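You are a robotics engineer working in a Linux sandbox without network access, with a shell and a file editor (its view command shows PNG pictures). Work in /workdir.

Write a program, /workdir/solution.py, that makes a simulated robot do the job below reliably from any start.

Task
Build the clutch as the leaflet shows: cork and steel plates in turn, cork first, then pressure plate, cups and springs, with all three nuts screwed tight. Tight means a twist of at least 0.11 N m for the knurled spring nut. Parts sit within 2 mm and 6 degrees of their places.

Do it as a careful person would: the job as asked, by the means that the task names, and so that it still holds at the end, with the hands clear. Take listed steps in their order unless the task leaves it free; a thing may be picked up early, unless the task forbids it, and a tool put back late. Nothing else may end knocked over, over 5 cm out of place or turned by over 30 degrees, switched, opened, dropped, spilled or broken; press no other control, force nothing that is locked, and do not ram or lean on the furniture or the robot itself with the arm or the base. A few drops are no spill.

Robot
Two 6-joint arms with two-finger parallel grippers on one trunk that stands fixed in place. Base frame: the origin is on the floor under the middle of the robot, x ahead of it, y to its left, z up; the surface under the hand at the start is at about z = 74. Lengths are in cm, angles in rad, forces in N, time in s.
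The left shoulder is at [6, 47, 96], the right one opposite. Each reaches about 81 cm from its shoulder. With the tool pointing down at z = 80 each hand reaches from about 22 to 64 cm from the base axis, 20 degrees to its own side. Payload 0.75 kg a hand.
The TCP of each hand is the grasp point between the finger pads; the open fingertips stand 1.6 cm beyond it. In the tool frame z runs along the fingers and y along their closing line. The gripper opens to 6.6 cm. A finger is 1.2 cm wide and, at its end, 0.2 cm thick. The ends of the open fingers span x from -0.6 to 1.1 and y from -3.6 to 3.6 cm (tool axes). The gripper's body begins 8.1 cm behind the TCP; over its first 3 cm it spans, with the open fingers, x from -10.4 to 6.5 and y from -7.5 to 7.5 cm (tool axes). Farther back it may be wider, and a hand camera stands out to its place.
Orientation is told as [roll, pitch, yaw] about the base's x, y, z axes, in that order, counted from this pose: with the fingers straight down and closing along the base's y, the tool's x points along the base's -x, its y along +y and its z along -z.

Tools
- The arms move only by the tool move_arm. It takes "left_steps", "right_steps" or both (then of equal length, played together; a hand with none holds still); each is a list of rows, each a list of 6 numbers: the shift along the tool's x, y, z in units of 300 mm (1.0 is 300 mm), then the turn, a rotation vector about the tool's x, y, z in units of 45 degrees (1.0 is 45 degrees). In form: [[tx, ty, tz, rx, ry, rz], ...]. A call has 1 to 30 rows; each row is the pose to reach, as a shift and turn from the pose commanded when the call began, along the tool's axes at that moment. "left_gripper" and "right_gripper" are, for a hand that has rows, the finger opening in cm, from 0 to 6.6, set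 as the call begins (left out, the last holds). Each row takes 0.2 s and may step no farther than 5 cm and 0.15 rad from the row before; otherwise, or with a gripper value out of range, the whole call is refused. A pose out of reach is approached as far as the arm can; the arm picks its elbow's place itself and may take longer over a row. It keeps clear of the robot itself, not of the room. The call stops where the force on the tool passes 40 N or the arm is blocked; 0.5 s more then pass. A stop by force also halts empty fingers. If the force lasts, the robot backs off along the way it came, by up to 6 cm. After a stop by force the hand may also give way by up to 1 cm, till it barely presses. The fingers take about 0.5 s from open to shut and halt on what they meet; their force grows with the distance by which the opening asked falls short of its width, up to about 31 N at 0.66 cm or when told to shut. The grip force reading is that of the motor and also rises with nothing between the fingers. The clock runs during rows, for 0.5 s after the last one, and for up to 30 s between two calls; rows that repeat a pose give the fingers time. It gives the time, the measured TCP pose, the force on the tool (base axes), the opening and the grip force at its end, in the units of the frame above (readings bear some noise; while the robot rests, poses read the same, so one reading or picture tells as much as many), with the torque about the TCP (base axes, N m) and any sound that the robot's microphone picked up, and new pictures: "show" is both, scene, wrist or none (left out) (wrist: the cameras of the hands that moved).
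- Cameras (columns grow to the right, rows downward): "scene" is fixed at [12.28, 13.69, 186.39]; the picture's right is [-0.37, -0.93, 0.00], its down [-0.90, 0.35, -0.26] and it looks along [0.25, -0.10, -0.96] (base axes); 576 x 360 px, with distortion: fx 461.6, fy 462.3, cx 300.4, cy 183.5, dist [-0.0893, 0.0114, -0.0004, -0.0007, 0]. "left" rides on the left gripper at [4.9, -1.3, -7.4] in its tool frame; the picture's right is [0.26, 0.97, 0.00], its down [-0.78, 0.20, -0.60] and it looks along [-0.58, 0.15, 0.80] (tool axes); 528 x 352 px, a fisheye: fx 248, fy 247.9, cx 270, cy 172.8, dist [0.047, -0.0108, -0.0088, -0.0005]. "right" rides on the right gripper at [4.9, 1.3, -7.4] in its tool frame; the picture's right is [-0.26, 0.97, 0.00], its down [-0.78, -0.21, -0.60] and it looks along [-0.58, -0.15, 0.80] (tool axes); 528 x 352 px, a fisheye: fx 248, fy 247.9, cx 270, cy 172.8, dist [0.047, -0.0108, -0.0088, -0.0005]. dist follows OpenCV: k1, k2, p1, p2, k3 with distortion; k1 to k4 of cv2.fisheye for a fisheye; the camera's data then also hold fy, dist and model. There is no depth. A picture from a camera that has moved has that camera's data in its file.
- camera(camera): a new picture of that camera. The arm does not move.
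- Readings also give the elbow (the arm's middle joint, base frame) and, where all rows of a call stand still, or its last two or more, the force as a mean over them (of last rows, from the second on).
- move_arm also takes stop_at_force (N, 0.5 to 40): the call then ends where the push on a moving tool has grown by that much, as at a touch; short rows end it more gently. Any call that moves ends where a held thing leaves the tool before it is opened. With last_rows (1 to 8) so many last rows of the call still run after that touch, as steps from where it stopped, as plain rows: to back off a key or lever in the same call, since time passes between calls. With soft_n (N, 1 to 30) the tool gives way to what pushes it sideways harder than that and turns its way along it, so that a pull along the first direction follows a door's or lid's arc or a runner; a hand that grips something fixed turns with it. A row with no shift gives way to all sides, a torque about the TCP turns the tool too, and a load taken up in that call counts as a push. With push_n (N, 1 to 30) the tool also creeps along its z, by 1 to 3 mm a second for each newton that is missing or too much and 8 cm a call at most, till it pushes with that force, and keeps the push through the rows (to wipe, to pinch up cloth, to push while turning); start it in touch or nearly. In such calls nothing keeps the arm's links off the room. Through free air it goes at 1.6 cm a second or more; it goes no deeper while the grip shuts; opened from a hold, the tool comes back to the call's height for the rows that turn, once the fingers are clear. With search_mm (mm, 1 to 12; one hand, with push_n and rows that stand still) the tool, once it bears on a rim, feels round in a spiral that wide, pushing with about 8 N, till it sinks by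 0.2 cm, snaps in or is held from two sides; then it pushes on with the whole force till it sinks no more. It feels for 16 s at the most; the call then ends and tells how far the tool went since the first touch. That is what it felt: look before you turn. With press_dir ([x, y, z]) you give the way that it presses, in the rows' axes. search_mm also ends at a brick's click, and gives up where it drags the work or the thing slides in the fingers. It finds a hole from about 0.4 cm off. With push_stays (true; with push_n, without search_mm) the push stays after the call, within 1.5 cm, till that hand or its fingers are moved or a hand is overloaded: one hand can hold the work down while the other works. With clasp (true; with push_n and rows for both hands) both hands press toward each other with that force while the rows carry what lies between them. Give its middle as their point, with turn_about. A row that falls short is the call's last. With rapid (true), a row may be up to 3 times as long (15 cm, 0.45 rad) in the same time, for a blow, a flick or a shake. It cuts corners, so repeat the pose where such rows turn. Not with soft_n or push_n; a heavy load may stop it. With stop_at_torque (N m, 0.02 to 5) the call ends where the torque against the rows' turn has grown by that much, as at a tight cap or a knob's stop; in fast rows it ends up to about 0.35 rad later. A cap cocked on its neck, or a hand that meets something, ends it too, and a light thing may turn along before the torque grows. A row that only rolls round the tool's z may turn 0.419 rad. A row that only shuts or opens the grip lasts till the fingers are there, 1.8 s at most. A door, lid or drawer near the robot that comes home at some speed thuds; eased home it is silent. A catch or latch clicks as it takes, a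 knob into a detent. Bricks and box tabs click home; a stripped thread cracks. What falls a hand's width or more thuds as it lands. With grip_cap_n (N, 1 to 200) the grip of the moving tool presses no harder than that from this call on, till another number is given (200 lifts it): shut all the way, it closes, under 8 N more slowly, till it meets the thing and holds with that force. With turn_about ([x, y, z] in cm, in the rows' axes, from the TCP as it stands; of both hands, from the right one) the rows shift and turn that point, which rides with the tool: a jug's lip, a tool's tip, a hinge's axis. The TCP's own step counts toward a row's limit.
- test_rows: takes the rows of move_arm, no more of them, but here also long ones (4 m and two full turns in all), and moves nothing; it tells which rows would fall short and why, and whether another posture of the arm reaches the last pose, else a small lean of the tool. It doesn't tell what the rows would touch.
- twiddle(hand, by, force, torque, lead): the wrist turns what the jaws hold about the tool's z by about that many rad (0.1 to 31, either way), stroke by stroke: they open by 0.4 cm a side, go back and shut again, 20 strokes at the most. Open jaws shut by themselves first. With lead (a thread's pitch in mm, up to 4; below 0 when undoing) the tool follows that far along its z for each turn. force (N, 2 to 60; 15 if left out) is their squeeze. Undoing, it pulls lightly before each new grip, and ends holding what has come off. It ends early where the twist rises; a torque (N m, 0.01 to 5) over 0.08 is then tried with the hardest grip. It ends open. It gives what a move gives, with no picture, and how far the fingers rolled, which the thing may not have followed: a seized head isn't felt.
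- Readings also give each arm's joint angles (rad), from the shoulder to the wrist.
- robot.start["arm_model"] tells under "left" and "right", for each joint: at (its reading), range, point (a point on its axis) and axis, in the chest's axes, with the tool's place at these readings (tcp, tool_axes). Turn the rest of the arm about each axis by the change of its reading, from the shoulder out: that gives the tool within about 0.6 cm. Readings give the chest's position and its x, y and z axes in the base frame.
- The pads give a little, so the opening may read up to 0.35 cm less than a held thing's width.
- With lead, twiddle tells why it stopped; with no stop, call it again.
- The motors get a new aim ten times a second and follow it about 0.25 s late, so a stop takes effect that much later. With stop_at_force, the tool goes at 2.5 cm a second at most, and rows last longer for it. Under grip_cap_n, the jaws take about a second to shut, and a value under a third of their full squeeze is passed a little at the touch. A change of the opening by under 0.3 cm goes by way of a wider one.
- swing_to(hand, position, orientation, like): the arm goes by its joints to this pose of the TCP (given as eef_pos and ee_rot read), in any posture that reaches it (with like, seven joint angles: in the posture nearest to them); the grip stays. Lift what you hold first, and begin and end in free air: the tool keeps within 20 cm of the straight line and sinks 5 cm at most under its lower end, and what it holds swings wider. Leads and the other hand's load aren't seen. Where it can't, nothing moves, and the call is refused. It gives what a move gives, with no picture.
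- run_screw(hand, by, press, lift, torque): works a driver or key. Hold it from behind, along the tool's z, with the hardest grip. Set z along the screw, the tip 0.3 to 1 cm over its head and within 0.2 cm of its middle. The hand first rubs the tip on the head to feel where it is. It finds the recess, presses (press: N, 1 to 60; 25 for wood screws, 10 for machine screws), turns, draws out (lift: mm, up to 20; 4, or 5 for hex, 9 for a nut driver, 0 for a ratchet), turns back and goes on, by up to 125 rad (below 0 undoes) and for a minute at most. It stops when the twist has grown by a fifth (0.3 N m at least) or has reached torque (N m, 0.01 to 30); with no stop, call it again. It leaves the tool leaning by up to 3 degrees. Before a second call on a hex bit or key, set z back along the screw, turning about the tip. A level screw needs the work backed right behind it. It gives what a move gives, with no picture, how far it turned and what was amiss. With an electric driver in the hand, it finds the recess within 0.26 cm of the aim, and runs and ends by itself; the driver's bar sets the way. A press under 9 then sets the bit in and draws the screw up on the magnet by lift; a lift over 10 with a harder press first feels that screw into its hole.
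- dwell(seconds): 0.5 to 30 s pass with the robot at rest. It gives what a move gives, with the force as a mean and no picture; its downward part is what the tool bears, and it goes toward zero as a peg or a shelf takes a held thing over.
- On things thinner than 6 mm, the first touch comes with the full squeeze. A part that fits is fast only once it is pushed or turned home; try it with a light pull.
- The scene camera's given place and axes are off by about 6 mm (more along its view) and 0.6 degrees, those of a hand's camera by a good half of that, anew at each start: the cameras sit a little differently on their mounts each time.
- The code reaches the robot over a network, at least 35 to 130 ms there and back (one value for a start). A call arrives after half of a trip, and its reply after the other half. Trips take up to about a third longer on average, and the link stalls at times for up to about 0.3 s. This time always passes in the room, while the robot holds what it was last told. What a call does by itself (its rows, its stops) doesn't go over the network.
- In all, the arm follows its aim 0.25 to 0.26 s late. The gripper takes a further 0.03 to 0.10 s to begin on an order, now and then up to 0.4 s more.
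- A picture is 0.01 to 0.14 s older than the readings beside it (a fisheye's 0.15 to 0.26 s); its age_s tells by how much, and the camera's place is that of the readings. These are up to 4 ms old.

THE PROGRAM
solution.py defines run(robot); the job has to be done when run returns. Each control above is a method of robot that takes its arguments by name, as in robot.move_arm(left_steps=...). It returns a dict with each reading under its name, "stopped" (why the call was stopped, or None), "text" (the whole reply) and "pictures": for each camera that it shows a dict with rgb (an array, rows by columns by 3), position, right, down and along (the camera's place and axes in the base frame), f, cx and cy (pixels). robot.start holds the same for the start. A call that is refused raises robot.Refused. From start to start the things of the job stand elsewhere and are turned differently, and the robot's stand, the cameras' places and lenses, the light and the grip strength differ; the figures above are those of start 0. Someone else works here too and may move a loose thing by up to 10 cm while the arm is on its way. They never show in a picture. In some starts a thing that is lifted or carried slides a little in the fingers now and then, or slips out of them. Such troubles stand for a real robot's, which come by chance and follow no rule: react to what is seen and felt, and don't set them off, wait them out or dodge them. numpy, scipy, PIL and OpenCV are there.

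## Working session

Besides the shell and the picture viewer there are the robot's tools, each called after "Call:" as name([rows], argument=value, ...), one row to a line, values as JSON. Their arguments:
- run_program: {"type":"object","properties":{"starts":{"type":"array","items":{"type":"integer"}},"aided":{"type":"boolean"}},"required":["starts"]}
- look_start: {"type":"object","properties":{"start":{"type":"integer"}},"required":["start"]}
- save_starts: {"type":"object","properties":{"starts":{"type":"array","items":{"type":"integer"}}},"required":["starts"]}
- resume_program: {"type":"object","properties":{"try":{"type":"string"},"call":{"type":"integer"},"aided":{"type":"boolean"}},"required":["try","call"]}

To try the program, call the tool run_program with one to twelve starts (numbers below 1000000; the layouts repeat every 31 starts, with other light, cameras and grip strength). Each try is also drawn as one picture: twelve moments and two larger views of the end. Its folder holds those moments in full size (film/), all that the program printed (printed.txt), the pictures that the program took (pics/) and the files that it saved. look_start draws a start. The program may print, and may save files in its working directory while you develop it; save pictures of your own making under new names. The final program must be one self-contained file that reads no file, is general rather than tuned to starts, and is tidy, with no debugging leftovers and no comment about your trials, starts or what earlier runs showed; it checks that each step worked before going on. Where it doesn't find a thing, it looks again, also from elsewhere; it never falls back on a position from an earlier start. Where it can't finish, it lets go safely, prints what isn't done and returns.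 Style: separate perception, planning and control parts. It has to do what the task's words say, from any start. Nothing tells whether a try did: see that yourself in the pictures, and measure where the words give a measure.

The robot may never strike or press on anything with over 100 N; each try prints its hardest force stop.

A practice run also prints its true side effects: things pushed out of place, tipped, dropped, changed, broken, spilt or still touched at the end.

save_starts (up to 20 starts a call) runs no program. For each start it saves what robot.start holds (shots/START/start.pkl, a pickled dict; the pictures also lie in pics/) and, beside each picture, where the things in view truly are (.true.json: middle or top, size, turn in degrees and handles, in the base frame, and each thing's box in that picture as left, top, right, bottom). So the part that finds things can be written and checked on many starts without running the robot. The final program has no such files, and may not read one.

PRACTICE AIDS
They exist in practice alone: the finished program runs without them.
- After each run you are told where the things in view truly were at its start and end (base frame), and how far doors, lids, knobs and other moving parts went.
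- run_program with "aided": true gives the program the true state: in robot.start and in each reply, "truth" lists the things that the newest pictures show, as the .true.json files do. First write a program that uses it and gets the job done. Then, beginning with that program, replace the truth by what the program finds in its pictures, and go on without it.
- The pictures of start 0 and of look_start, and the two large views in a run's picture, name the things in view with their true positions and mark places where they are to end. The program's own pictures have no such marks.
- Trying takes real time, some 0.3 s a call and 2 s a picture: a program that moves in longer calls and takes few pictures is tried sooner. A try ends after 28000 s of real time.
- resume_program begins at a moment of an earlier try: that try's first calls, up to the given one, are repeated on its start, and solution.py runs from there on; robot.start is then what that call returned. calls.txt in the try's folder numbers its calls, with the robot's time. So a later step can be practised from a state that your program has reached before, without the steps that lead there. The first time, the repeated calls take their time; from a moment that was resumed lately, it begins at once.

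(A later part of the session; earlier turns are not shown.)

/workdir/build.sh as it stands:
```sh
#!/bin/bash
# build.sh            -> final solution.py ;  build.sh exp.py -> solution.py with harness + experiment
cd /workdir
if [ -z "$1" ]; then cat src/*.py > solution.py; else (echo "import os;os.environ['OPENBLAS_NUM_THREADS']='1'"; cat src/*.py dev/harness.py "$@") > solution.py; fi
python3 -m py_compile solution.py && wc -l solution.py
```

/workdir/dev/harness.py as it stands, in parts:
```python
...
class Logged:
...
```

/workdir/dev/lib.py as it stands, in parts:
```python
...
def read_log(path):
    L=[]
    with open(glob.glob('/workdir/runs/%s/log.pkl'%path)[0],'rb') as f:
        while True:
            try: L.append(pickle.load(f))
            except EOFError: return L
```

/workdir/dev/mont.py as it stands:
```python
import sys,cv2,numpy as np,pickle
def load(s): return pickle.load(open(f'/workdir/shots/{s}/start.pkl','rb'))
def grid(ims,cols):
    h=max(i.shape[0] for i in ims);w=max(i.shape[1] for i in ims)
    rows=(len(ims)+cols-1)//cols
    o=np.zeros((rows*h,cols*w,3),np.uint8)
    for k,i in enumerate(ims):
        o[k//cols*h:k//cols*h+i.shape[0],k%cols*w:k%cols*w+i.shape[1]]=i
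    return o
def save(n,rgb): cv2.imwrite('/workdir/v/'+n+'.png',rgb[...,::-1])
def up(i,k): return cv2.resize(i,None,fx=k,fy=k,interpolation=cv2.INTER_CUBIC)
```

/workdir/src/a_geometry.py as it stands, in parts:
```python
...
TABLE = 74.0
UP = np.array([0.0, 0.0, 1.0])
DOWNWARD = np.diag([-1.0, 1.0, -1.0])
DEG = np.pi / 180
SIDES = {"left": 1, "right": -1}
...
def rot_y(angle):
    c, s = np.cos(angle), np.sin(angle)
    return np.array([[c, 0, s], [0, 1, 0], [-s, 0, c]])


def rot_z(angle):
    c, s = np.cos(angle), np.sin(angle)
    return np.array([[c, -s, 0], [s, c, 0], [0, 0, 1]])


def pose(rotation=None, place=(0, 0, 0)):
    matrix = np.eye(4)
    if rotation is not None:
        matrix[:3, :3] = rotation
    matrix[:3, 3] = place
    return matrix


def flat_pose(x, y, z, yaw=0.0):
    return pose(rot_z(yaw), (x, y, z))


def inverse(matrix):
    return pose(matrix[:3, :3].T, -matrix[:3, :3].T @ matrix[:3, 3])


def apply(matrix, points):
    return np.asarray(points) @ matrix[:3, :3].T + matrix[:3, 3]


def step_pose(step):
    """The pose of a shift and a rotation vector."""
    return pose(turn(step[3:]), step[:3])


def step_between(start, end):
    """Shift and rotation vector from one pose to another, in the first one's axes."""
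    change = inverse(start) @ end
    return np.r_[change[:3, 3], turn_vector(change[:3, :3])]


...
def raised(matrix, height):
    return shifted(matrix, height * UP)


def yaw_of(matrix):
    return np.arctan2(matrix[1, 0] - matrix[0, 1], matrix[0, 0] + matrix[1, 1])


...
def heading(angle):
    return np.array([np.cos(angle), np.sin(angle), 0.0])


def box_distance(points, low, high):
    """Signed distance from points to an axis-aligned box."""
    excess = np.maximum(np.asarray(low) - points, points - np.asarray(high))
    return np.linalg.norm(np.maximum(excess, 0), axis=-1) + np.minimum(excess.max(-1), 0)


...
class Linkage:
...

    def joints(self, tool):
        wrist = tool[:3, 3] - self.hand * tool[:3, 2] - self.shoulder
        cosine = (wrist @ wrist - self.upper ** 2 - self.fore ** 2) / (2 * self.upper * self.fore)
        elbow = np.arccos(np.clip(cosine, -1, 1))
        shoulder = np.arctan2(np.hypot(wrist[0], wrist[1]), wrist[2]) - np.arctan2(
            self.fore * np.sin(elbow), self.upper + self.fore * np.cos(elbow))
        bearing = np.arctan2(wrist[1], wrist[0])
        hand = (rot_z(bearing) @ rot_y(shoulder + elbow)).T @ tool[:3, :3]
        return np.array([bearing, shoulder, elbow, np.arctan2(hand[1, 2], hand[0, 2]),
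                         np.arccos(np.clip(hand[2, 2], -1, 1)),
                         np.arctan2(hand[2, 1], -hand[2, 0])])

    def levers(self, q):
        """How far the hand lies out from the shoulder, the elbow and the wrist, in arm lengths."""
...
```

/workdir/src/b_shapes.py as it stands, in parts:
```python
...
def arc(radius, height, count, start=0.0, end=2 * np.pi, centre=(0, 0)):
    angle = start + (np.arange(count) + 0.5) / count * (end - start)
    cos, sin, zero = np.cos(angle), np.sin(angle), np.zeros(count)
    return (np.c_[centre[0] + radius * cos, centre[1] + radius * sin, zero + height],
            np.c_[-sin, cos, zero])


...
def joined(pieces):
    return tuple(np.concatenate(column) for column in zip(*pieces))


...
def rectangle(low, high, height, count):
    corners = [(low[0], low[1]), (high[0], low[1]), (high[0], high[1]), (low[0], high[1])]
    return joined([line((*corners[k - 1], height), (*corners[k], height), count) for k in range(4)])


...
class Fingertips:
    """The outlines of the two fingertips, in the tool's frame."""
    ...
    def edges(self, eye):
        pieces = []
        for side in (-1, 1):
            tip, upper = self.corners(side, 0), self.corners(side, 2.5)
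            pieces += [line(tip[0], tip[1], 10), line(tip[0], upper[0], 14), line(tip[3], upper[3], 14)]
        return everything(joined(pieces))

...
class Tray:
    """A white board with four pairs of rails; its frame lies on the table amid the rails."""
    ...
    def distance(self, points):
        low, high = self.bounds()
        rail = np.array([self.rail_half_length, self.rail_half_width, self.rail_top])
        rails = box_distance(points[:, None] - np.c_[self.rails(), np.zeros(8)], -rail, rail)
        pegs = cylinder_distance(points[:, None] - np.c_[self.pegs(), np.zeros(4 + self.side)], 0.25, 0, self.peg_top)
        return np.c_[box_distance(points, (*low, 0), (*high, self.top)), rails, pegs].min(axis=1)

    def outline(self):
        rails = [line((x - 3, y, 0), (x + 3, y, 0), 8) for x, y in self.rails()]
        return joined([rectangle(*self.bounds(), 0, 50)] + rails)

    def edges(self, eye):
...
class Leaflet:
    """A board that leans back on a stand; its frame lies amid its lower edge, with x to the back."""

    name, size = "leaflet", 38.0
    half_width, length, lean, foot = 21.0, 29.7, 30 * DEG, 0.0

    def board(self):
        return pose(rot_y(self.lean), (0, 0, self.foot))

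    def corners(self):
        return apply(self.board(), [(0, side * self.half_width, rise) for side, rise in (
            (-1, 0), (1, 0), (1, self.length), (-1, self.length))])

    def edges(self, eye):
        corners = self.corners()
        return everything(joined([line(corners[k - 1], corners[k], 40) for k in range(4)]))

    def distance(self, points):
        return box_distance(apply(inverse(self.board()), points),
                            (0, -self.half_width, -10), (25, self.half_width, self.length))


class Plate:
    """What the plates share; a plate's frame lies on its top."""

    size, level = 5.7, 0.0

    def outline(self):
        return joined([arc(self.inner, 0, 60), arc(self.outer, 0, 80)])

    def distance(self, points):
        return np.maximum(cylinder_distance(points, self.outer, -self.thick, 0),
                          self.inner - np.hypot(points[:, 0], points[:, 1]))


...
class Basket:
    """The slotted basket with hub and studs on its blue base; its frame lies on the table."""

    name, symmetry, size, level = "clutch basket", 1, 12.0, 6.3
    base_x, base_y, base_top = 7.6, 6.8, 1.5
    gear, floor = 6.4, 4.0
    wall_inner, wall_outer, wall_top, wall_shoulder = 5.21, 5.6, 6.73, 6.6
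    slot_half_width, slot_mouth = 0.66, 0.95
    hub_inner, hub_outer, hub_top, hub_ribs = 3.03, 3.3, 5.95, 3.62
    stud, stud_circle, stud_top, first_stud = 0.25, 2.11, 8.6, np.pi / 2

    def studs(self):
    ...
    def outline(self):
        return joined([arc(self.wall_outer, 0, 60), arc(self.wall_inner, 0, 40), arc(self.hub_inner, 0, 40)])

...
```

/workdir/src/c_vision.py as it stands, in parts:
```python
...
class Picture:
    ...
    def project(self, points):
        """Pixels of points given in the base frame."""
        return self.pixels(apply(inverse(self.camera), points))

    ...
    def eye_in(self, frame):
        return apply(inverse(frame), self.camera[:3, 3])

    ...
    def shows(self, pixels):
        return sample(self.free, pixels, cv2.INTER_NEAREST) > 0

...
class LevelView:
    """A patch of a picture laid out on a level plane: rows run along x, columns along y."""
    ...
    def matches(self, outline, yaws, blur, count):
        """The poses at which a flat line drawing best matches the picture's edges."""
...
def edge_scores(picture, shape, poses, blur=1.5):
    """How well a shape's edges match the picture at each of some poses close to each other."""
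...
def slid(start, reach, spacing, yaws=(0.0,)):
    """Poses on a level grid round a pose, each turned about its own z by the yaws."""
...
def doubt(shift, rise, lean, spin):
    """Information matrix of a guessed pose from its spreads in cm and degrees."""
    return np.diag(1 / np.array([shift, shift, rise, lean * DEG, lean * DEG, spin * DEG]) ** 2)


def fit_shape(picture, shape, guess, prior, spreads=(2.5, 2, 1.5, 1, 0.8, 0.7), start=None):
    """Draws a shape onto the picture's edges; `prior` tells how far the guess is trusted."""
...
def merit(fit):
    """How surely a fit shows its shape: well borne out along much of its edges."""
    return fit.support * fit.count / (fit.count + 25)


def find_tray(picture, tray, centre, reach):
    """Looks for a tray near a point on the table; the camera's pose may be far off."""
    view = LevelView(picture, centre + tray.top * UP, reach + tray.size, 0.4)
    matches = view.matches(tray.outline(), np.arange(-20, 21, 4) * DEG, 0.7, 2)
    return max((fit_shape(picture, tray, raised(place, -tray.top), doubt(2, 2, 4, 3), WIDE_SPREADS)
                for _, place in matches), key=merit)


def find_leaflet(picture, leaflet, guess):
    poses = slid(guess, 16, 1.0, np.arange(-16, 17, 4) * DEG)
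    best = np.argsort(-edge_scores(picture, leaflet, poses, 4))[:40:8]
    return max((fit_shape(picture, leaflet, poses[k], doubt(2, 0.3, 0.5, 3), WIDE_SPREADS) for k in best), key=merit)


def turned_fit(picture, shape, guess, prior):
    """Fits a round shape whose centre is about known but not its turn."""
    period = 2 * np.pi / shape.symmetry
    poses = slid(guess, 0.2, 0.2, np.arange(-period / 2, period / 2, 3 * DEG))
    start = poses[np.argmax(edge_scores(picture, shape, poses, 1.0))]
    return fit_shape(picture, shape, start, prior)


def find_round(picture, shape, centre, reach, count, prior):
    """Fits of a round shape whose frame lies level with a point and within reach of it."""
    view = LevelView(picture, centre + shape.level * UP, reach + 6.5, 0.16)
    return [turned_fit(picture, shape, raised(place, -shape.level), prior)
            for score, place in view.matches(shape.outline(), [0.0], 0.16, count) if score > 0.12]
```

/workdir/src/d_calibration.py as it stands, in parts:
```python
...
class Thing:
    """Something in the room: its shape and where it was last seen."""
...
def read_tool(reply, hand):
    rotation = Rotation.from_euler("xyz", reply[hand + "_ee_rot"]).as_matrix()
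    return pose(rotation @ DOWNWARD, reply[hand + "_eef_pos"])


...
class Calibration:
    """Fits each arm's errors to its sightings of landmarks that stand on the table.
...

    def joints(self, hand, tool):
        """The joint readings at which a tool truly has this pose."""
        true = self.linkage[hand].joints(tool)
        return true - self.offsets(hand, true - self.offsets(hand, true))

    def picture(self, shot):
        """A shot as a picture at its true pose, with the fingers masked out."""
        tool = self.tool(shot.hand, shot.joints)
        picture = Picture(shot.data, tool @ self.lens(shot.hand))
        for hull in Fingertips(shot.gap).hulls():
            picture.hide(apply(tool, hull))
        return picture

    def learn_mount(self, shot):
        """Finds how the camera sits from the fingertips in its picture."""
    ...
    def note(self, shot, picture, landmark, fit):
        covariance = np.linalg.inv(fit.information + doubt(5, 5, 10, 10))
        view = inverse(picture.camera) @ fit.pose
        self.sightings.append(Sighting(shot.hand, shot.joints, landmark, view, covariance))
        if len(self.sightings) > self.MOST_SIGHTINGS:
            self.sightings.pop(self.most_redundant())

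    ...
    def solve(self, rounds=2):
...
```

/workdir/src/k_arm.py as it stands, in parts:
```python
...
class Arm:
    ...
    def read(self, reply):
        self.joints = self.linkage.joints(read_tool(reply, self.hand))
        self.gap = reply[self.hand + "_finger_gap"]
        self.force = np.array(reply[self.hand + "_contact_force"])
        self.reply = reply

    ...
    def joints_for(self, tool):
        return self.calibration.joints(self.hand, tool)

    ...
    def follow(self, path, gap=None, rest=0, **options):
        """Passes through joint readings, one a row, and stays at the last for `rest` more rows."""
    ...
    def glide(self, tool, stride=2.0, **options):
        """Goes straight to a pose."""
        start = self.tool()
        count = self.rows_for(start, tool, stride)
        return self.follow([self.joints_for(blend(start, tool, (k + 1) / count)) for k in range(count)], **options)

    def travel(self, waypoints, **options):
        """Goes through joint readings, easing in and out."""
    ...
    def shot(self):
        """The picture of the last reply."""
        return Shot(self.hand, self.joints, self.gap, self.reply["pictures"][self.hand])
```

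View /workdir/v/a.png

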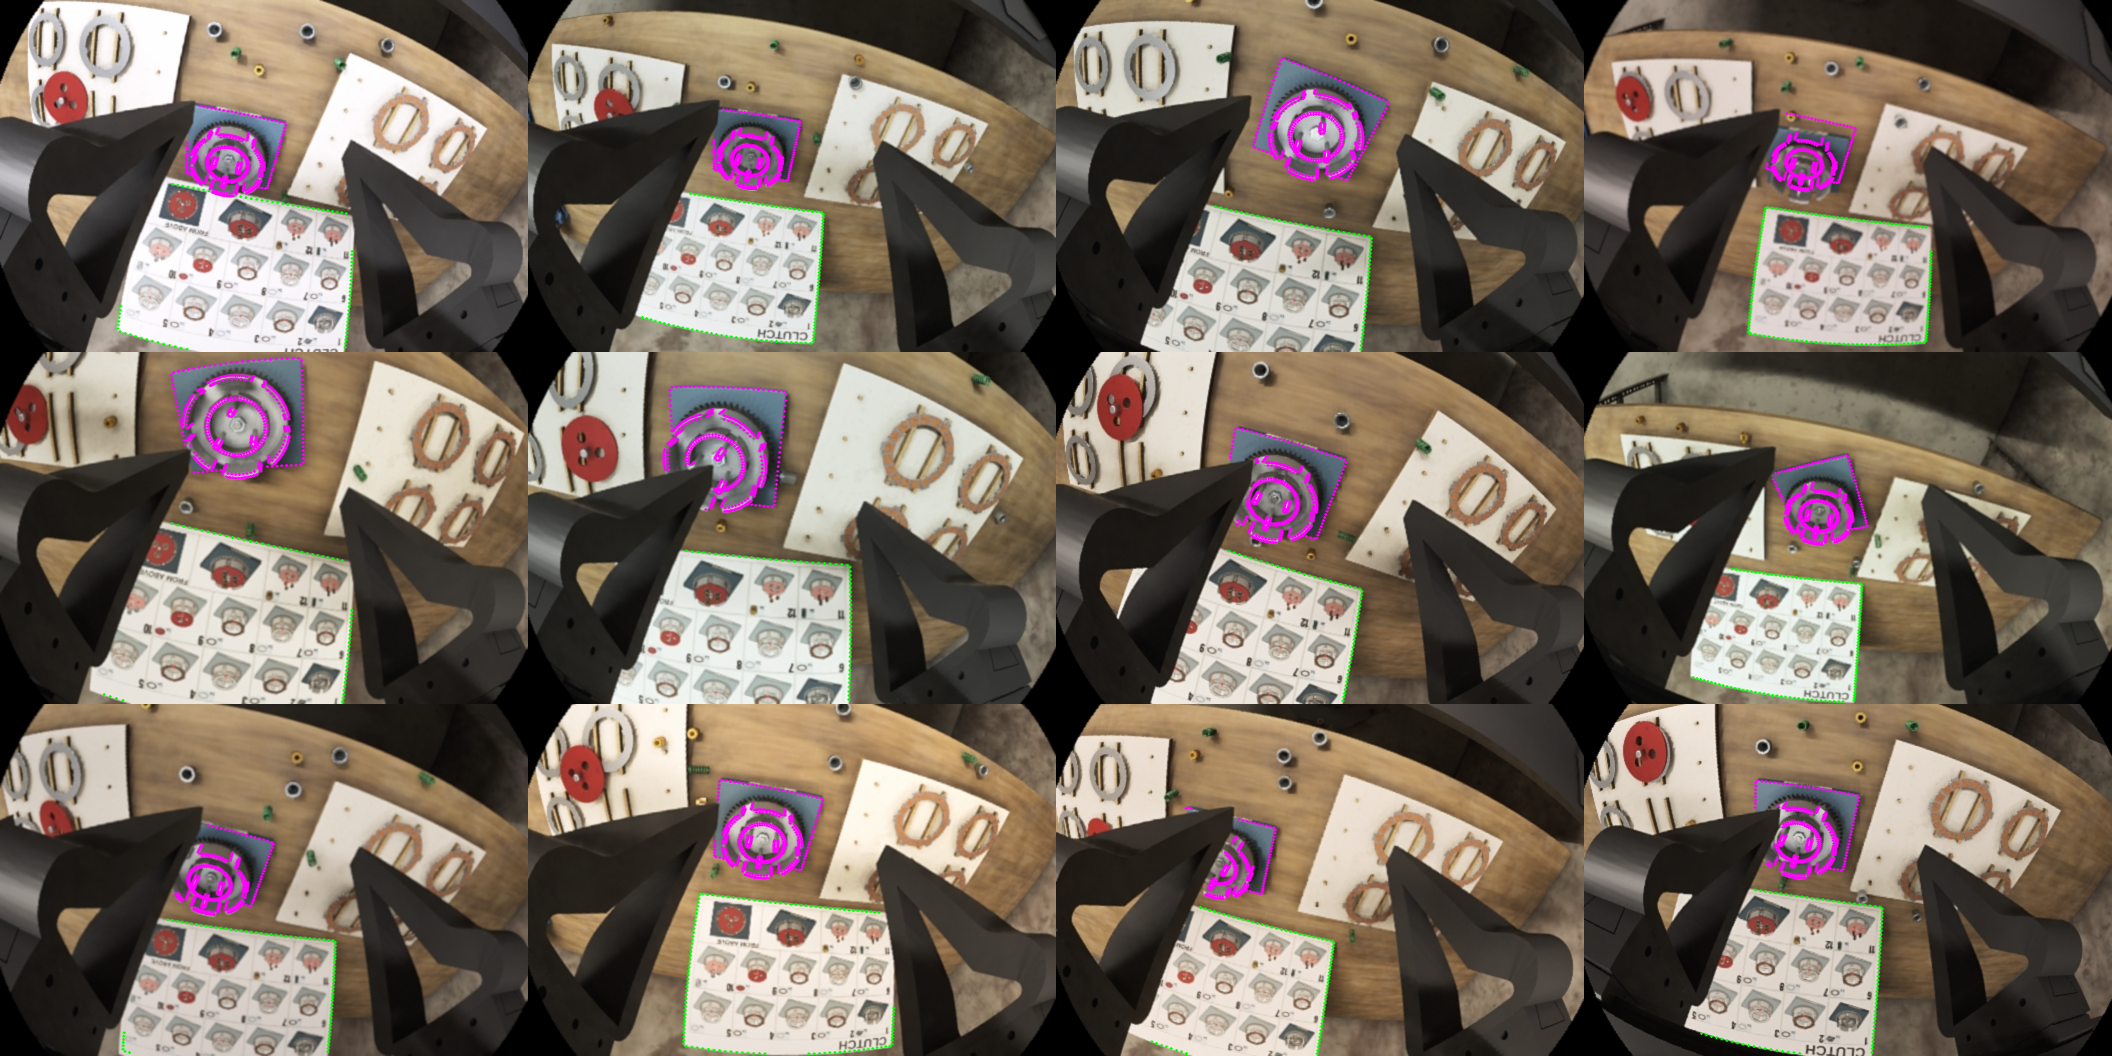

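```bash
cd /workdir; python3 - <<'E'
s=open('src/a_geometry.py').read()
s=s.replace('''    def joints(self, tool):
''','''    def joints(self, tool, least_elbow=0.0):
        """The joints for a pose, or for the nearest one that leaves the elbow so much bent."""
''').replace("elbow = np.arccos(np.clip(cosine, -1, 1))","elbow = np.arccos(np.clip(cosine, -1, np.cos(least_elbow)))")
open('src/a_geometry.py','w').write(s)
s=open('src/d_calibration.py').read()
s=s.replace('''    def joints(self, hand, tool):
        """The joint readings at which a tool truly has this pose."""
        true = self.linkage[hand].joints(tool)''','''    def joints(self, hand, tool, least_elbow=0.0):
        """The joint readings at which a tool truly has this pose."""
        true = self.linkage[hand].joints(tool, least_elbow)''')
open('src/d_calibration.py','w').write(s)
s=open('src/b_shapes.py').read()
s=s.replace('''        return joined([arc(self.wall_outer, 0, 60), arc(self.wall_inner, 0, 40), arc(self.hub_inner, 0, 40)])''','''        return rectangle((-self.base_x, -self.base_y), (self.base_x, self.base_y), 0, 30)''')
s=s.replace('''    name, symmetry, size, level = "clutch basket", 1, 12.0, 6.3''','''    name, size = "clutch basket", 12.0''')
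s=s.replace("    size, level = 5.7, 0.0\n","    size = 5.7\n").replace("21.0, 29.7, 30 * DEG, 0.0","21.0, 29.7, 30 * DEG, 0.7")
open('src/b_shapes.py','w').write(s)
s=open('src/c_vision.py').read()
s=s[:s.index('def find_round(')]+'''def find_plates(picture, shape, centre, reach, count, prior):
    """Fits of a kind of plate that lies about level with a point and within reach of it."""
    view = LevelView(picture, centre, reach + 6, 0.16)
    return [turned_fit(picture, shape, place, prior)
            for score, place in view.matches(shape.outline(), [0.0], 0.16, count) if score > 0.12]


def nearby_fit(picture, shape, guess, prior, reach=0.6):
    """Fits a shape that lies close to a guess."""
    poses = slid(guess, reach, 0.15, (-2 * DEG, 0, 2 * DEG))
    return fit_shape(picture, shape, guess, prior, start=poses[np.argmax(edge_scores(picture, shape, poses))])


def find_basket(picture, basket, centre, reach):
    """Looks for the basket's base near a point on the table, then for which way round it stands."""
    view = LevelView(picture, centre + basket.base_top * UP, reach + 10, 0.25)
    return max((nearby_fit(picture, basket, raised(place, -basket.base_top) @ pose(rot_z(half)), doubt(0.6, 0.5, 1, 3))
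                for _, place in view.matches(basket.outline(), np.arange(0, 180, 4) * DEG, 0.25, 2)
                for half in (0, np.pi)), key=merit)


'''
open('src/c_vision.py','w').write(s)
E
cat > src/h_space.py <<'E'
# --------------------------------------------------------------------------
# Planning: where a hand can be, and how it gets there
# --------------------------------------------------------------------------

def lattice(low, high, spacing):
    """Points on the faces of a box."""
    axes = [np.linspace(a, b, 2 + int((b - a) / spacing)) for a, b in zip(low, high)]
    points = np.array(list(itertools.product(*axes)))
    return points[box_distance(points, low, high) > -1e-6]


HAND_BODY = np.concatenate([
    lattice((-2.9, -7.5, -11), (2.9, 7.5, -7), 3), lattice((3.8, -2.9, -9), (6.6, 2.9, -6.2), 2.5),
    lattice((-10.5, -2.3, -15), (-5.5, 2.3, -10), 3), lattice((-3.5, -3.5, -23), (3.5, 3.5, -12), 5)])


def finger_points(gap):
    """Points on both fingers, in the tool's frame."""
    shape, points = Fingertips(gap), []
    for side, rise in itertools.product((-1, 1), (0, 0.4, 0.9, 1.5, 2.2, 3, 4, 5, 6.5)):
        corners = shape.corners(side, rise)
        points += [corners, (corners[::2] + corners[1::2]) / 2]
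    return np.concatenate(points)


def pointing(yaw, lean=0.0, toward=0.0):
    """A tool's rotation: its camera looks along yaw, and its fingers lean off the vertical toward a heading."""
    return rot_z(toward) @ rot_y(-lean) @ rot_z(yaw - toward) @ DOWNWARD


class Space:
    """Knows which poses the arms reach and how far these keep from the things on the table."""

    LOW = np.array([-2.0, -1.2, 0.3, -1.9, 0.3, -2.9])
    HIGH = np.array([2.0, 1.36, 2.75, 1.9, 2.12, 2.9])

    def __init__(self, scene):
        self.scene, self.calibration = scene, scene.calibration

    def bearing(self, hand, point):
        offset = point - self.calibration.linkage[hand].shoulder
        return np.arctan2(offset[1], offset[0])

    def strain(self, hand, tool):
        """How awkward a pose is for an arm; infinite where it is out of reach."""
        joints = self.calibration.joints(hand, tool)
        room = np.minimum(joints - self.LOW, self.HIGH - joints)
        if room.min() < 0:
            return np.inf
        return np.sum(np.maximum(0.3 - room, 0)) + 0.08 * joints[3] ** 2 + 0.03 * joints[5] ** 2

    def clearance(self, points, ignore=(), enough=3.0):
        """The least distance from points to the table and the things on it."""
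        least = min(points[:, 2].min() - TABLE, enough)
        for thing in self.scene.things():
            if thing not in ignore:
                near = np.linalg.norm(points - thing.pose[:3, 3], axis=1) < thing.shape.size + least
                if near.any():
                    least = min(least, thing.shape.distance(apply(inverse(thing.pose), points[near])).min())
        return least

    def view(self, hand, target, distance, spin=0.0):
        """A free pose from which a hand points at a target, its wrist turned by about spin."""
        bearing, points = self.bearing(hand, target), np.r_[HAND_BODY, finger_points(6.6)]
        options = []
        for lean, twist, back in itertools.product(np.arange(-10, 56, 8) * DEG, np.arange(-2, 3) * 0.5, (0, 4, 8)):
            rotation = pointing(bearing + spin + twist, lean, bearing)
            tool = pose(rotation, target - (distance + back) * rotation[:, 2])
            options.append((self.strain(hand, tool) + abs(lean) + 0.3 * abs(twist) + 0.05 * back, len(options), tool))
        for cost, _, tool in sorted(options):
            if np.isfinite(cost) and self.clearance(apply(tool, points)) > 2:
                return tool
        return None

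    def route(self, hand, start, goal, points):
        """Joint readings that lead from one posture to another, high enough for points that ride with the tool."""
        ends = [self.calibration.tool(hand, joints) for joints in (start, goal)]
        needed = min([2.0] + [self.clearance(apply(tool, points)) - 0.3 for tool in ends])
        best = (-np.inf, None)
        for level in (0, 84, 88, 92, 97, 103):
            corners = [self.calibration.joints(hand, raised(tool, level - tool[2, 3]), 0.35)
                       for tool in ends if level > tool[2, 3]]
            corners = [np.clip(joints, self.LOW, self.HIGH) for joints in corners] + [goal]
            least = min(self.clearance(apply(self.calibration.tool(hand, joints), points))
                        for a, b in zip([start] + corners, corners)
                        for joints in np.linspace(a, b, 3 + int(np.abs(b - a) @ [20, 20, 12, 8, 8, 4])))
            if least >= needed:
                return corners
            best = max(best, (least, corners), key=lambda option: option[0])
        return best[1]


E
cat > exp/e1.py <<'E'
class Scene:
    def __init__(s,start): s.calibration=Calibration(start);s.trays={};s.basket=None;s.leaflet=None;s.parts=[]
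    def things(s): return list(s.trays.values())+[t for t in (s.basket,s.leaflet) if t]+s.parts
def standing(p): return flat_pose(p[0,3],p[1,3],TABLE,yaw_of(p))
class X:
    def __init__(s,robot):
        s.robot=robot;s.scene=Scene(robot.start);s.cal=s.scene.calibration;s.space=Space(s.scene)
        s.arms={h:Arm(robot,h,s.cal) for h in SIDES};s.truth={}
    def go(s,arm,tool,extra=None,**kw):
        pts=np.r_[HAND_BODY,finger_points(arm.gap)]
        if extra is not None: pts=np.r_[pts,extra]
        return arm.travel(s.space.route(arm.hand,arm.joints,arm.joints_for(tool),pts),**kw)
    def park(s,arm): s.go(arm,pose(DOWNWARD,(32,50*SIDES[arm.hand],100)))
    def marks(s,shot,wide=False):
        pic=s.cal.picture(shot);out=[]
        for t in list(s.scene.trays.values())+([s.scene.basket] if s.scene.basket else []):
            P=t.shape.edges(pic.eye_in(t.pose))[0]
            if pic.shows(pic.project(apply(t.pose,P))).mean()<.35: continue
            f=nearby_fit(pic,t.shape,t.pose,doubt(1,1,2,2))
            if wide and t is not s.scene.basket: f=max(f,find_tray(pic,t.shape,t.pose[:3,3],5),key=merit)
            d=step_between(t.pose,f.pose);out.append('%s %.2f %.2f %.1f'%(t.shape.name[:2],merit(f),np.linalg.norm(d[:3]),np.linalg.norm(d[3:])/DEG))
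            if merit(f)>(.4 if t is s.scene.basket else .55): s.cal.note(shot,pic,t,f)
        s.cal.solve(3 if wide else 1);note(shot.hand,out)
    def look(s,arm,target,dist,spin=0,**kw):
        T=s.space.view(arm.hand,np.array(target,float),dist,spin)
        if T is None: note('no view',target);return None
        s.go(arm,T,rest=2,show='wrist',**kw);note('miss',step_between(T,arm.tool())[:3],arm.reply['stopped'])
        return arm.shot()
    def survey(s):
        sc,cal=s.scene,s.cal
        for h,side in SIDES.items():
            arm=s.arms[h];sh=arm.shot();cal.learn_mount(sh);pic=cal.picture(sh)
            f=find_tray(pic,Tray(side),np.array([48,10+32*side,TABLE]),22);note('tray',merit(f))
            sc.trays[h]=Thing(Tray(side),standing(f.pose));cal.note(sh,pic,sc.trays[h],f)
        cal.solve(4)
        mid=(sc.trays['left'].pose[:3,3]+sc.trays['right'].pose[:3,3])/2
        sc.leaflet=Thing(Leaflet(),flat_pose(mid[0]+15,mid[1],TABLE))
        s.park(s.arms['right'])
        for h,side in SIDES.items():
            arm=s.arms[h];T=sc.trays[h].pose
            for k,(x,y,d,spin) in enumerate([(0,-3,26,0),(-13,6,20,-.7),(10,6,20,.7),(0,-30,24,0),(-14,-24,20,.5),(12,-24,20,-.5),(0,-3,18,1.6),(0,-3,18,-1.6)]):
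                sh=s.look(arm,apply(T,(x,y*side,1)),d,spin*side)
                if sh is None: continue
                s.marks(sh,k<2)
                if k==3 and h=='left':
                    pic=cal.picture(sh);f=find_basket(pic,Basket(),mid,16);note('basket',merit(f),f.pose[:3,3],yaw_of(f.pose)/DEG)
                    sc.basket=Thing(Basket(),standing(f.pose))
                    arm.glide(pose(pointing(0,15*DEG),(mid[0]-10,mid[1]+8,102)) if s.space.strain(h,pose(pointing(0,15*DEG),(mid[0]-10,mid[1]+8,102)))<9 else arm.tool(),rest=2,show='wrist')
                    f=find_leaflet(cal.picture(arm.shot()),Leaflet(),flat_pose(mid[0]+18,mid[1],TABLE));note('leaflet',f.support,f.count,f.pose[:3,3],yaw_of(f.pose)/DEG)
                    sc.leaflet.pose=standing(f.pose)
            s.park(arm)
        cal.solve(3)
        for h in SIDES: note(h,cal.errors[h][:9]/DEG,cal.errors[h][9:12],cal.errors[h][12:]/DEG)
        note('chi',np.array([m@w@m for m,w,_ in map(cal.linearised,cal.sightings)]).round(0))
E
cat > exp/e2.py <<'E'
def run(robot):
    robot=Logged(robot);x=X(robot);x.survey()
    print('survey calls',robot.n,'cpu',time.process_time())
    things=[]
    for name,kw,r in [pickle.load(f) for f in [open('log.pkl','rb')] for _ in range(robot.n+1)]:
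        for t in r.get('truth',[]):
            things=[o for o in things if np.linalg.norm(np.array(o['centre'])-t['centre'])>.6 or o['name']!=t['name']]+[t]
    pickle.dump((x.scene,things),open('state.pkl','wb')) if 0 else None
    small=[t for t in things if t['size'][0]<3]
    print(len(small),[(t['name'][-3:],t['tilt']) for t in small if t['tilt']])
    for h in SIDES:
        arm=x.arms[h]
        for t in things:
            c=np.array(t['centre'])
            if (c[1]>-3)!=(h=='left') or 'basket' in t['name'] or 'cork' in t['name'] and c[0]>x.scene.trays['left'].pose[0,3]: continue
            for d,sp in ((9,0),(4,.9)) if t in small else ((9,0),):
                note(t['name'],c);sh=x.look(arm,c,d,sp)
                if sh and d==4:
                    T=raised(arm.tool(),1)
                    for k in range(4):
                        arm.follow([arm.joints_for(T)]);note('  settle',arm.tool()[:3,3]-T[:3,3])
        x.park(arm)
    print('calls',robot.n,'cpu',time.process_time())
E
./build.sh exp/e1.py exp/e2.py
```

```text
1181 solution.py
```

Call:
run_program(starts=[5,7], aided=true)

```text
start 5: the program ran to its end; ended at 178 s after 76 calls; force stops 1, the hardest at 41 N; side effects: none; picture: runs/007_start5/film.png
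truly, at the start (base frame, cm): clutch basket middle [44.9, 9.3, 78.3], turned -172.0 degrees; cork plate middle [38.4, 32.7, 76.5], turned -81.0 degrees; steel plate middle [36.7, -14.7, 76.4], turned -104.0 degrees; cork plate middle [52.0, 32.7, 76.5], turned -69.0 degrees; steel plate middle [36.7, -28.5, 76.4], turned -87.0 degrees; cork plate middle [38.5, 46.5, 76.5], turned -96.0 degrees; steel plate middle [50.3, -28.5, 76.4], turned -110.0 degrees; cork plate middle [52.1, 46.5, 76.5], turned -75.0 degrees; pressure plate middle [47.7, -11.0, 76.9], turned -6.0 degrees; spring cup middle [47.0, 17.8, 74.9], turned 5.0 degrees; clutch spring middle [25.8, 37.4, 75.5], turned -37.0 degrees; spring cup middle [43.0, 56.4, 75.0], turned 10.0 degrees; clutch spring middle [28.1, 12.7, 75.5], turned -65.0 degrees; spring cup middle [27.5, 2.5, 75.0], turned -52.0 degrees; clutch spring middle [60.6, -16.5, 75.5], turned -146.0 degrees; knurled spring nut middle [57.1, 10.0, 74.8], turned 148.0 degrees
truly, at the end (base frame, cm): clutch basket middle [45.6, 8.4, 78.3], turned -167.0 degrees; cork plate middle [38.4, 32.7, 76.5], turned -81.0 degrees; steel plate middle [36.7, -14.7, 76.4], turned -104.0 degrees; cork plate middle [52.0, 32.7, 76.5], turned -69.0 degrees; steel plate middle [36.7, -28.5, 76.4], turned -87.0 degrees; cork plate middle [38.5, 46.5, 76.5], turned -96.0 degrees; steel plate middle [50.3, -28.5, 76.4], turned -110.0 degrees; cork plate middle [52.1, 46.5, 76.5], turned -75.0 degrees; pressure plate middle [47.7, -11.0, 76.9], turned -6.0 degrees; spring cup middle [47.0, 17.8, 74.9], turned 5.0 degrees; clutch spring middle [25.8, 37.4, 75.5], turned -37.0 degrees; spring cup middle [27.5, 2.5, 75.0], turned -52.0 degrees; clutch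 spring middle [60.6, -16.5, 75.5], turned -146.0 degrees; knurled spring nut middle [57.1, 10.0, 74.8], turned 148.0 degrees; knurled spring nut middle [27.2, -5.8, 74.8], turned -114.0 degrees; knurled spring nut middle [27.7, -9.2, 74.8], turned 179.0 degrees
survey calls 20 cpu 9.096771068
8 [('cup', 82)]
calls 76 cpu 11.602153745

start 7: the program ran to its end; ended at 166 s after 70 calls; force stops 0; side effects: none; picture: runs/007_start7/film.png
truly, at the start (base frame, cm): clutch basket middle [52.8, 13.7, 78.3], turned 27.0 degrees; cork plate middle [51.7, 37.7, 76.5], turned -81.0 degrees; steel plate middle [51.7, -9.7, 76.4], turned -104.0 degrees; cork plate middle [65.3, 37.7, 76.5], turned -69.0 degrees; steel plate middle [51.7, -23.5, 76.4], turned -87.0 degrees; cork plate middle [51.7, 51.5, 76.5], turned -96.0 degrees; steel plate middle [65.3, -23.5, 76.4], turned -110.0 degrees; cork plate middle [65.3, 51.5, 76.5], turned -75.0 degrees; pressure plate middle [59.4, -14.1, 77.0], turned 107.0 degrees; spring cup middle [42.6, 40.9, 75.0], turned 68.0 degrees; clutch spring middle [70.7, 23.6, 75.5], turned -68.0 degrees; spring cup middle [66.0, 9.4, 75.0], turned 15.0 degrees; clutch spring middle [58.5, 25.9, 76.9], turned 177.0 degrees; spring cup middle [67.3, 23.8, 75.0], turned -161.0 degrees; clutch spring middle [69.2, -8.7, 76.9], turned -91.0 degrees; knurled spring nut middle [43.4, -1.1, 74.7], turned 92.0 degrees
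truly, at the end (base frame, cm): clutch basket middle [52.0, 13.0, 78.3], turned 28.0 degrees; cork plate middle [51.7, 37.7, 76.5], turned -81.0 degrees; steel plate middle [51.7, -9.7, 76.4], turned -104.0 degrees; cork plate middle [65.3, 37.7, 76.5], turned -69.0 degrees; steel plate middle [51.7, -23.5, 76.4], turned -87.0 degrees; cork plate middle [51.7, 51.5, 76.5], turned -96.0 degrees; steel plate middle [65.3, -23.5, 76.4], turned -110.0 degrees; cork plate middle [65.3, 51.5, 76.5], turned -75.0 degrees; pressure plate middle [59.4, -14.1, 77.0], turned 107.0 degrees; spring cup middle [42.6, 40.9, 75.0], turned 68.0 degrees; clutch spring middle [70.7, 23.6, 75.5], turned -68.0 degrees; spring cup middle [66.0, 9.4, 75.0], turned 15.0 degrees; clutch spring middle [58.5, 25.9, 76.9], turned 177.0 degrees; spring cup middle [67.3, 23.8, 75.0], turned -161.0 degrees; clutch spring middle [69.2, -8.7, 76.9], turned -91.0 degrees; knurled spring nut middle [43.4, -1.1, 74.7], turned 92.0 degrees
survey calls 20 cpu 9.15442499
7 [('nut', 90)]
calls 70 cpu 11.236695423
```

```bash
cd /workdir; head -60 runs/007_start5/notes.txt | cut -c1-200; grep -n -B3 -A1 -i "force" runs/007_start5/notes.txt; grep -A4 -m6 -B1 "^miss" runs/007_start7/notes.txt | head -5; grep -E "basket|leaflet" runs/007_start7/notes.txt; grep settle runs/007_start7/notes.txt | paste - - - -
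```

```text
tray 0.7169919916697384
tray 0.6649749605958046
miss [ 0.14 -0.02  0.22] None
left ['tr 0.71 0.42 0.3']
miss [ 0.05  0.03 -0.09] None
left ['tr 0.77 0.10 0.3']
miss [ 0.09 -0.06  0.21] None
left ['tr 0.70 0.13 0.3']
miss [0.11 0.1  0.44] None
left ['tr 0.61 0.95 0.6', 'tr 0.74 0.45 1.0']
basket 0.20119644718819268 [36.69 -9.9  73.07] -90.14918780474272
leaflet 0.8837021047063695 99 [63.01 11.23 74.38] 7.770199472285005
miss [0.17 0.12 0.05] None
left ['tr 0.68 0.09 0.1']
miss [ 0.14 -0.05  0.05] None
left ['cl 0.23 1.88 7.1']
miss [ 0.03 -0.22 -0.05] None
left ['tr 0.70 0.11 0.3']
miss [-0.02 -0.18 -0.07] None
left ['tr 0.73 0.09 0.3', 'tr 0.58 0.26 0.6', 'cl 0.19 0.80 2.8']
miss [ 0.19 -0.11  0.38] None
right ['tr 0.67 0.18 0.3', 'cl 0.11 0.49 2.8']
miss [-0.22 -0.13 -0.14] None
right ['tr 0.56 0.33 0.5', 'tr 0.70 0.07 0.2', 'cl 0.13 0.78 0.3']
miss [0.21 0.01 0.21] None
right ['tr 0.69 0.12 0.3']
miss [ 0.12 -0.16 -0.13] None
right ['tr 0.67 0.28 0.2']
miss [-0.11 -0.07  0.31] None
right ['tr 0.56 0.64 0.6', 'tr 0.66 0.18 0.4', 'cl 0.14 0.44 1.8']
miss [0.17 0.19 0.12] None
right ['tr 0.64 0.11 0.0']
miss [-0.01  0.16 -0.13] None
right ['tr 0.70 0.08 0.2']
miss [0.13 0.27 0.39] None
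right ['tr 0.57 0.18 0.4', 'tr 0.68 0.09 0.2', 'cl 0.10 0.99 3.0']
left [-0.32  0.07 -0.1   1.11  0.17 -1.18 -0.25  0.03  0.03] [ 0.56 -0.17 -0.4 ] [ 0.16  0.1  -0.02]
right [-0.91 -0.01 -0.21  2.73  0.31  0.87 -0.21 -0.08 -0.02] [-0.06 -0.07  0.05] [-0.04  0.32  0.18]
chi [ 2.  1.  1.  2.  1. 22.  3.  1.  1.  1.  3.  1.  6.  1.  1.  0.  2.  4.  0.  1.  1.  1.]
cork plate [38.4 32.7 76.5]
miss [0.16 0.06 0.19] None
cork plate [38.5 46.5 76.5]
miss [-0.09  0.08 -0.  ] None
spring cup [47.  17.8 74.9]
miss [ 0.06 -0.01  0.32] None
spring cup [47.  17.8 74.9]
miss [ 1.04 -0.39 -1.67] None
  settle [-0.11 -0.04 -0.93]
  settle [-0.13  0.   -0.92]
  settle [-0.18  0.06 -0.51]
  settle [-0.    0.09  0.08]
clutch spring [25.8 37.4 75.5]
miss [-0.47  0.36 -0.53] None
clutch spring [25.8 37.4 75.5]
miss [-0.01  0.29 -0.03] None
  settle [-0.05 -0.03  0.18]
  settle [-0.06  0.11 -0.02]
  settle [ 0.21 -0.01  0.31]
  settle [0.04 0.07 0.04]
spring cup [43.  56.4 75. ]
84-knurled spring nut [57.1 10.  74.8]
85-miss [  3.88 -12.32   0.25] stopped in row 9 (left hand): the arm was blocked (hand on something outside); the commanded pose is now the measured one
86-knurled spring nut [57.1 10.  74.8]
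87:miss [ 7.09 -4.83 -3.2 ] stopped in row 9 (left hand): the force on the tool passed its limit at 41 N (the readings are from after the stop); the commanded pose is now the measured one
88-  settle [-1.26 -0.86  1.28]
tray 0.6515311209408282
miss [0.03 0.06 0.25] None
left ['tr 0.68 0.36 0.2']
miss [-0.06  0.12 -0.03] None
left ['tr 0.76 0.17 0.3']
basket 0.2339698778160307 [65.61 -4.79 73.77] -90.43620260148298
leaflet 0.8843412053323932 80 [77.81  6.15 74.15] 5.253183171607805
  settle [-0.15 -0.   -0.16]	  settle [ 0.15 -0.01  0.08]	  settle [ 0.22 -0.06  0.29]	  settle [ 0.05 -0.04 -0.06]
  settle [-0.2  -0.16 -0.35]	  settle [-0.03 -0.22  0.1 ]	  settle [ 0.09 -0.18  0.36]	  settle [0.17 0.1  0.22]
  settle [ 0.   -0.03 -0.5 ]	  settle [ 0.26 -0.2   0.46]	  settle [ 0.01 -0.03  0.18]	  settle [ 0.1  -0.02  0.33]
  settle [-0.07  0.04 -0.4 ]	  settle [ 0.05 -0.02  0.01]	  settle [0.07 0.07 0.13]	  settle [-0.22  0.03 -0.18]
  settle [ 0.07 -0.05 -0.52]	  settle [ 0.33 -0.15  0.8 ]	  settle [ 0.07 -0.02  0.54]	  settle [-0.13  0.07 -0.03]
  settle [ 0.13 -0.11  1.69]	  settle [ 0.27 -0.13  1.81]	  settle [ 0.03  0.04 -0.02]	  settle [-0.04  0.01 -0.11]
  settle [0.14 0.   0.02]	  settle [0.26 0.2  0.62]	  settle [ 0.06 -0.1   0.09]	  settle [-0.12 -0.01 -0.03]
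```

```bash
cd /workdir/dev; cat > t7.py <<'E'
from lib import *
ims=[]
for s in (5,7):
    L=read_log('007_start%d'%s)
    ims+=[r['pictures']['left']['rgb'] for n,kw,r in L[1:] if 'left' in r['pictures']][:8]
save('a',grid(ims,4))
L=read_log('007_start7');S=L[0][2];cal=Calibration(S);h='left';lk=cal.linkage[h]
cmd=read_tool(S,h);q0=lk.joints(cmd);a0=q0
for n,kw,r in L[1:]:
    if h+'_steps' not in kw: continue
    v=np.array(kw[h+'_steps'][-1]);cmd=cmd@step_pose(np.r_[v[:3]*30,v[3:]*np.pi/4]);q=lk.joints(read_tool(r,h));a=lk.joints(cmd)
    print('%2d'%len(kw[h+'_steps']),' | '.join('%6.0f %6.0f %4.0f'%(x*1e3,y*1e3,z*1e3) for x,y,z in zip(a-a0,q-q0,a-q)),'%.2f'%lk.levers(q)[0])
    q0=q;a0=a
E
python3 t7.py
```

```text
14    805    808   -3 |    272    275   -3 |   -275   -270   -5 |    -26    -46   19 |    -90    -82   -9 |    886    885    1 0.81
 8    196    194   -1 |   -239   -224  -18 |    530    526   -0 |      5      3   21 |   -170   -180    1 |    690    696   -6 0.68
15    -44    -37   -8 |    454    442   -6 |   -677   -673   -4 |     -6     -6   22 |    -47    -36   -9 |  -1399  -1394  -11 0.91
14   -606   -607   -7 |   -130   -122  -14 |     83     89  -10 |     -6      5   11 |     45     31    5 |    708    698   -0 0.87
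 7    -36    -32  -11 |   -239   -230  -23 |    260    237   14 |    147    146   12 |     15     23   -3 |   -616   -603  -13 0.77
 7     -9    -12   -7 |    148    117    8 |     23     29    8 |   -154   -148    5 |    104     99    2 |    113     97    2 0.78
11    217    207    3 |    294    302    1 |   -425   -408   -9 |      7      0   12 |   -302   -297   -3 |   1005   1002    5 0.95
23    288    286    5 |    -47    -20  -26 |    -12    -21   -1 |      2     -2   16 |    437    432    3 |  -2110  -2097   -8 0.89
29      4      6    3 |     -2     -6  -22 |     15     21   -7 |      4      3   16 |      1     -4    7 |   3207   3194    5 0.89
16    208    205    5 |  -1020  -1034   -8 |   1191   1189   -5 |     -2     -4   18 |   -199   -198    7 |  -1498  -1483  -10 0.43
12   -320   -315   -1 |    862    843   11 |   -601   -595  -11 |     -5     -4   16 |   -213   -197   -9 |   -107   -110   -7 0.77
 8    302    298    3 |    -42     -9  -22 |     41     31   -1 |      7      1   23 |    -21    -33    3 |      7      9   -9 0.77
 8   -270   -263   -5 |   -215   -218  -19 |    431    418   12 |     -0      2   20 |   -205   -198   -3 |    -11    -10  -10 0.62
12     -1     -5   -1 |     63     42    2 |    185    189    8 |      3     -1   25 |   -356   -360    1 |   -906   -894  -22 0.58
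 1     -1     -1   -1 |    -47    -23  -22 |    -13     -2   -3 |     -1     -0   24 |     31     32    0 |      1     -3  -18 0.57
 1      8      0    7 |     -4     -3  -22 |     -2     -7    2 |      3      3   25 |     -4      2   -6 |     10      2  -10 0.58
 1      0     -1    8 |     -1     -7  -16 |     14      2   14 |     -4     -2   22 |     -3     -4   -6 |      1      1  -10 0.58
 1      1      0    9 |     26      8    2 |      3      3   14 |     -0     -2   24 |     -0     -4   -2 |     -0      2  -12 0.58
15   -193   -180   -5 |    506    509   -0 |  -1022  -1008   -1 |     -5      5   14 |     68     82  -17 |    907    893    1 0.95
11     -1     -4   -2 |     41     42   -2 |    -44    -43   -1 |     -4     -5   15 |     -2     -9  -10 |   -909   -903   -4 0.97
 1     -1     -3    1 |    -41    -13  -30 |     -5      0   -6 |     -0     -3   17 |     21     17   -6 |      0     -6    2 0.96
 1      6     -1    7 |     -3     -1  -31 |     -6    -12   -0 |      3      3   16 |      4     10  -12 |      6      6    1 0.97
 1      4      0   11 |     -1     -4  -28 |     14      2   11 |     -4      5    8 |     -6     -6  -12 |    -10    -11    2 0.97
 1      3      7    7 |     26      0   -2 |      3      5    9 |     -5    -13   15 |      0     -6   -5 |     10     12   -1 0.97
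13   -220   -210   -2 |     75     72    2 |   -132   -119   -5 |      4     10    9 |     59     62   -8 |    906    901    5 0.99
11     -4     -3   -3 |     40     48   -5 |    -47    -65   14 |     -4     -2    7 |      5      9  -12 |   -909   -900   -4 1.00
 1     -0     -0   -3 |    -34     -0  -39 |    -20    -20   14 |     -0      0    7 |     25     28  -16 |      0     -1   -3 1.00
 1     -0     -0   -3 |    -14    -12  -41 |     14     -3   31 |      0      1    6 |     -8     -5  -19 |      9      1    5 1.01
 1      9      1    6 |     -2     -5  -38 |     16     17   29 |     -2     -2    6 |     -3     -3  -18 |     -0      3    2 1.00
 1      0      1    5 |     26     -1  -11 |    -13     -2   18 |      4     -1   11 |     -0     -0  -18 |    -10     -3   -5 1.00
11    177    176    6 |   -235   -225  -21 |    237    250    6 |      6      7   10 |    422    410   -7 |    909    900    4 0.89
11      1      1    6 |    113     94   -2 |     -2     -6   10 |     -4     -6   13 |   -101    -98  -10 |   -909   -901   -4 0.90
 1     -1      1    4 |    -41     -6  -37 |    -10    -10   10 |     -0     -2   14 |     24     24  -10 |      0      2   -6 0.90
 1     -8     -1   -3 |     -8     -7  -38 |     14     -0   24 |      2      2   14 |     -4     -1  -12 |     -2     -5   -3 0.90
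 1      0     -0   -3 |     -1     -3  -36 |      3      2   25 |      0      6    9 |     -1     -0  -12 |     10     -0    7 0.90
 1      0     -0   -2 |     26     -5   -5 |      1     21    5 |     -5     -8   11 |     -0    -16    3 |      3      5    5 0.90
12     28     20    6 |     31     27   -0 |    -66    -59   -2 |      6      2   15 |   -241   -228  -10 |    902    904    3 0.94
11     -8     -1   -2 |     34     38   -5 |    -29    -35    4 |      2      5   11 |    -15    -15   -9 |   -910   -899   -8 0.95
 1     -0      0   -3 |    -37      2  -43 |    -13    -23   14 |     -0     -3   14 |     25     29  -13 |      0      1   -9 0.96
 1     -0      0   -3 |    -16    -24  -36 |     15      6   22 |      4      0   17 |     -7     -8  -12 |     -1     -1   -9 0.96
 1      0     -0   -2 |     26     -0   -9 |      9      7   25 |      3      3   17 |      4      5  -13 |     -0     -0   -9 0.95
 1      0      0   -2 |      8      4   -5 |      2      9   18 |      0      0   17 |     -4     -4  -14 |     -0      1  -10 0.95
16   -551   -223 -331 |    -78    -27  -57 |     83     63   38 |    -22     40  -45 |    124     71   40 |    907    620  277 0.93
11   -337   -116 -552 |    -36     44 -137 |    263    -95  396 |    -54     17 -116 |   -158     85 -203 |   -631   -563  209 0.94
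 1      3      1 -549 |    -48    -41 -144 |    -16    -11  390 |     -6     -4 -117 |     30     32 -206 |     12     10  212 0.94
 1     -4      0 -553 |     34     -1 -109 |     10     -2  402 |     10      4 -112 |    -13     -3 -215 |    -13      1  197 0.94
 1     -3     -0 -556 |     33     26 -103 |      1      9  395 |     -1     -1 -112 |     -9    -13 -211 |    -10     -6  192 0.94
 1     -1      0 -557 |     -1      1 -104 |     -9      1  385 |     -1     -4 -108 |      5      0 -206 |     -4     -4  192 0.94
16    976    818 -400 |   -890  -1162  167 |    661   1093  -46 |    107    -55   53 |    486    302  -23 |   1044    952  285 0.42
```

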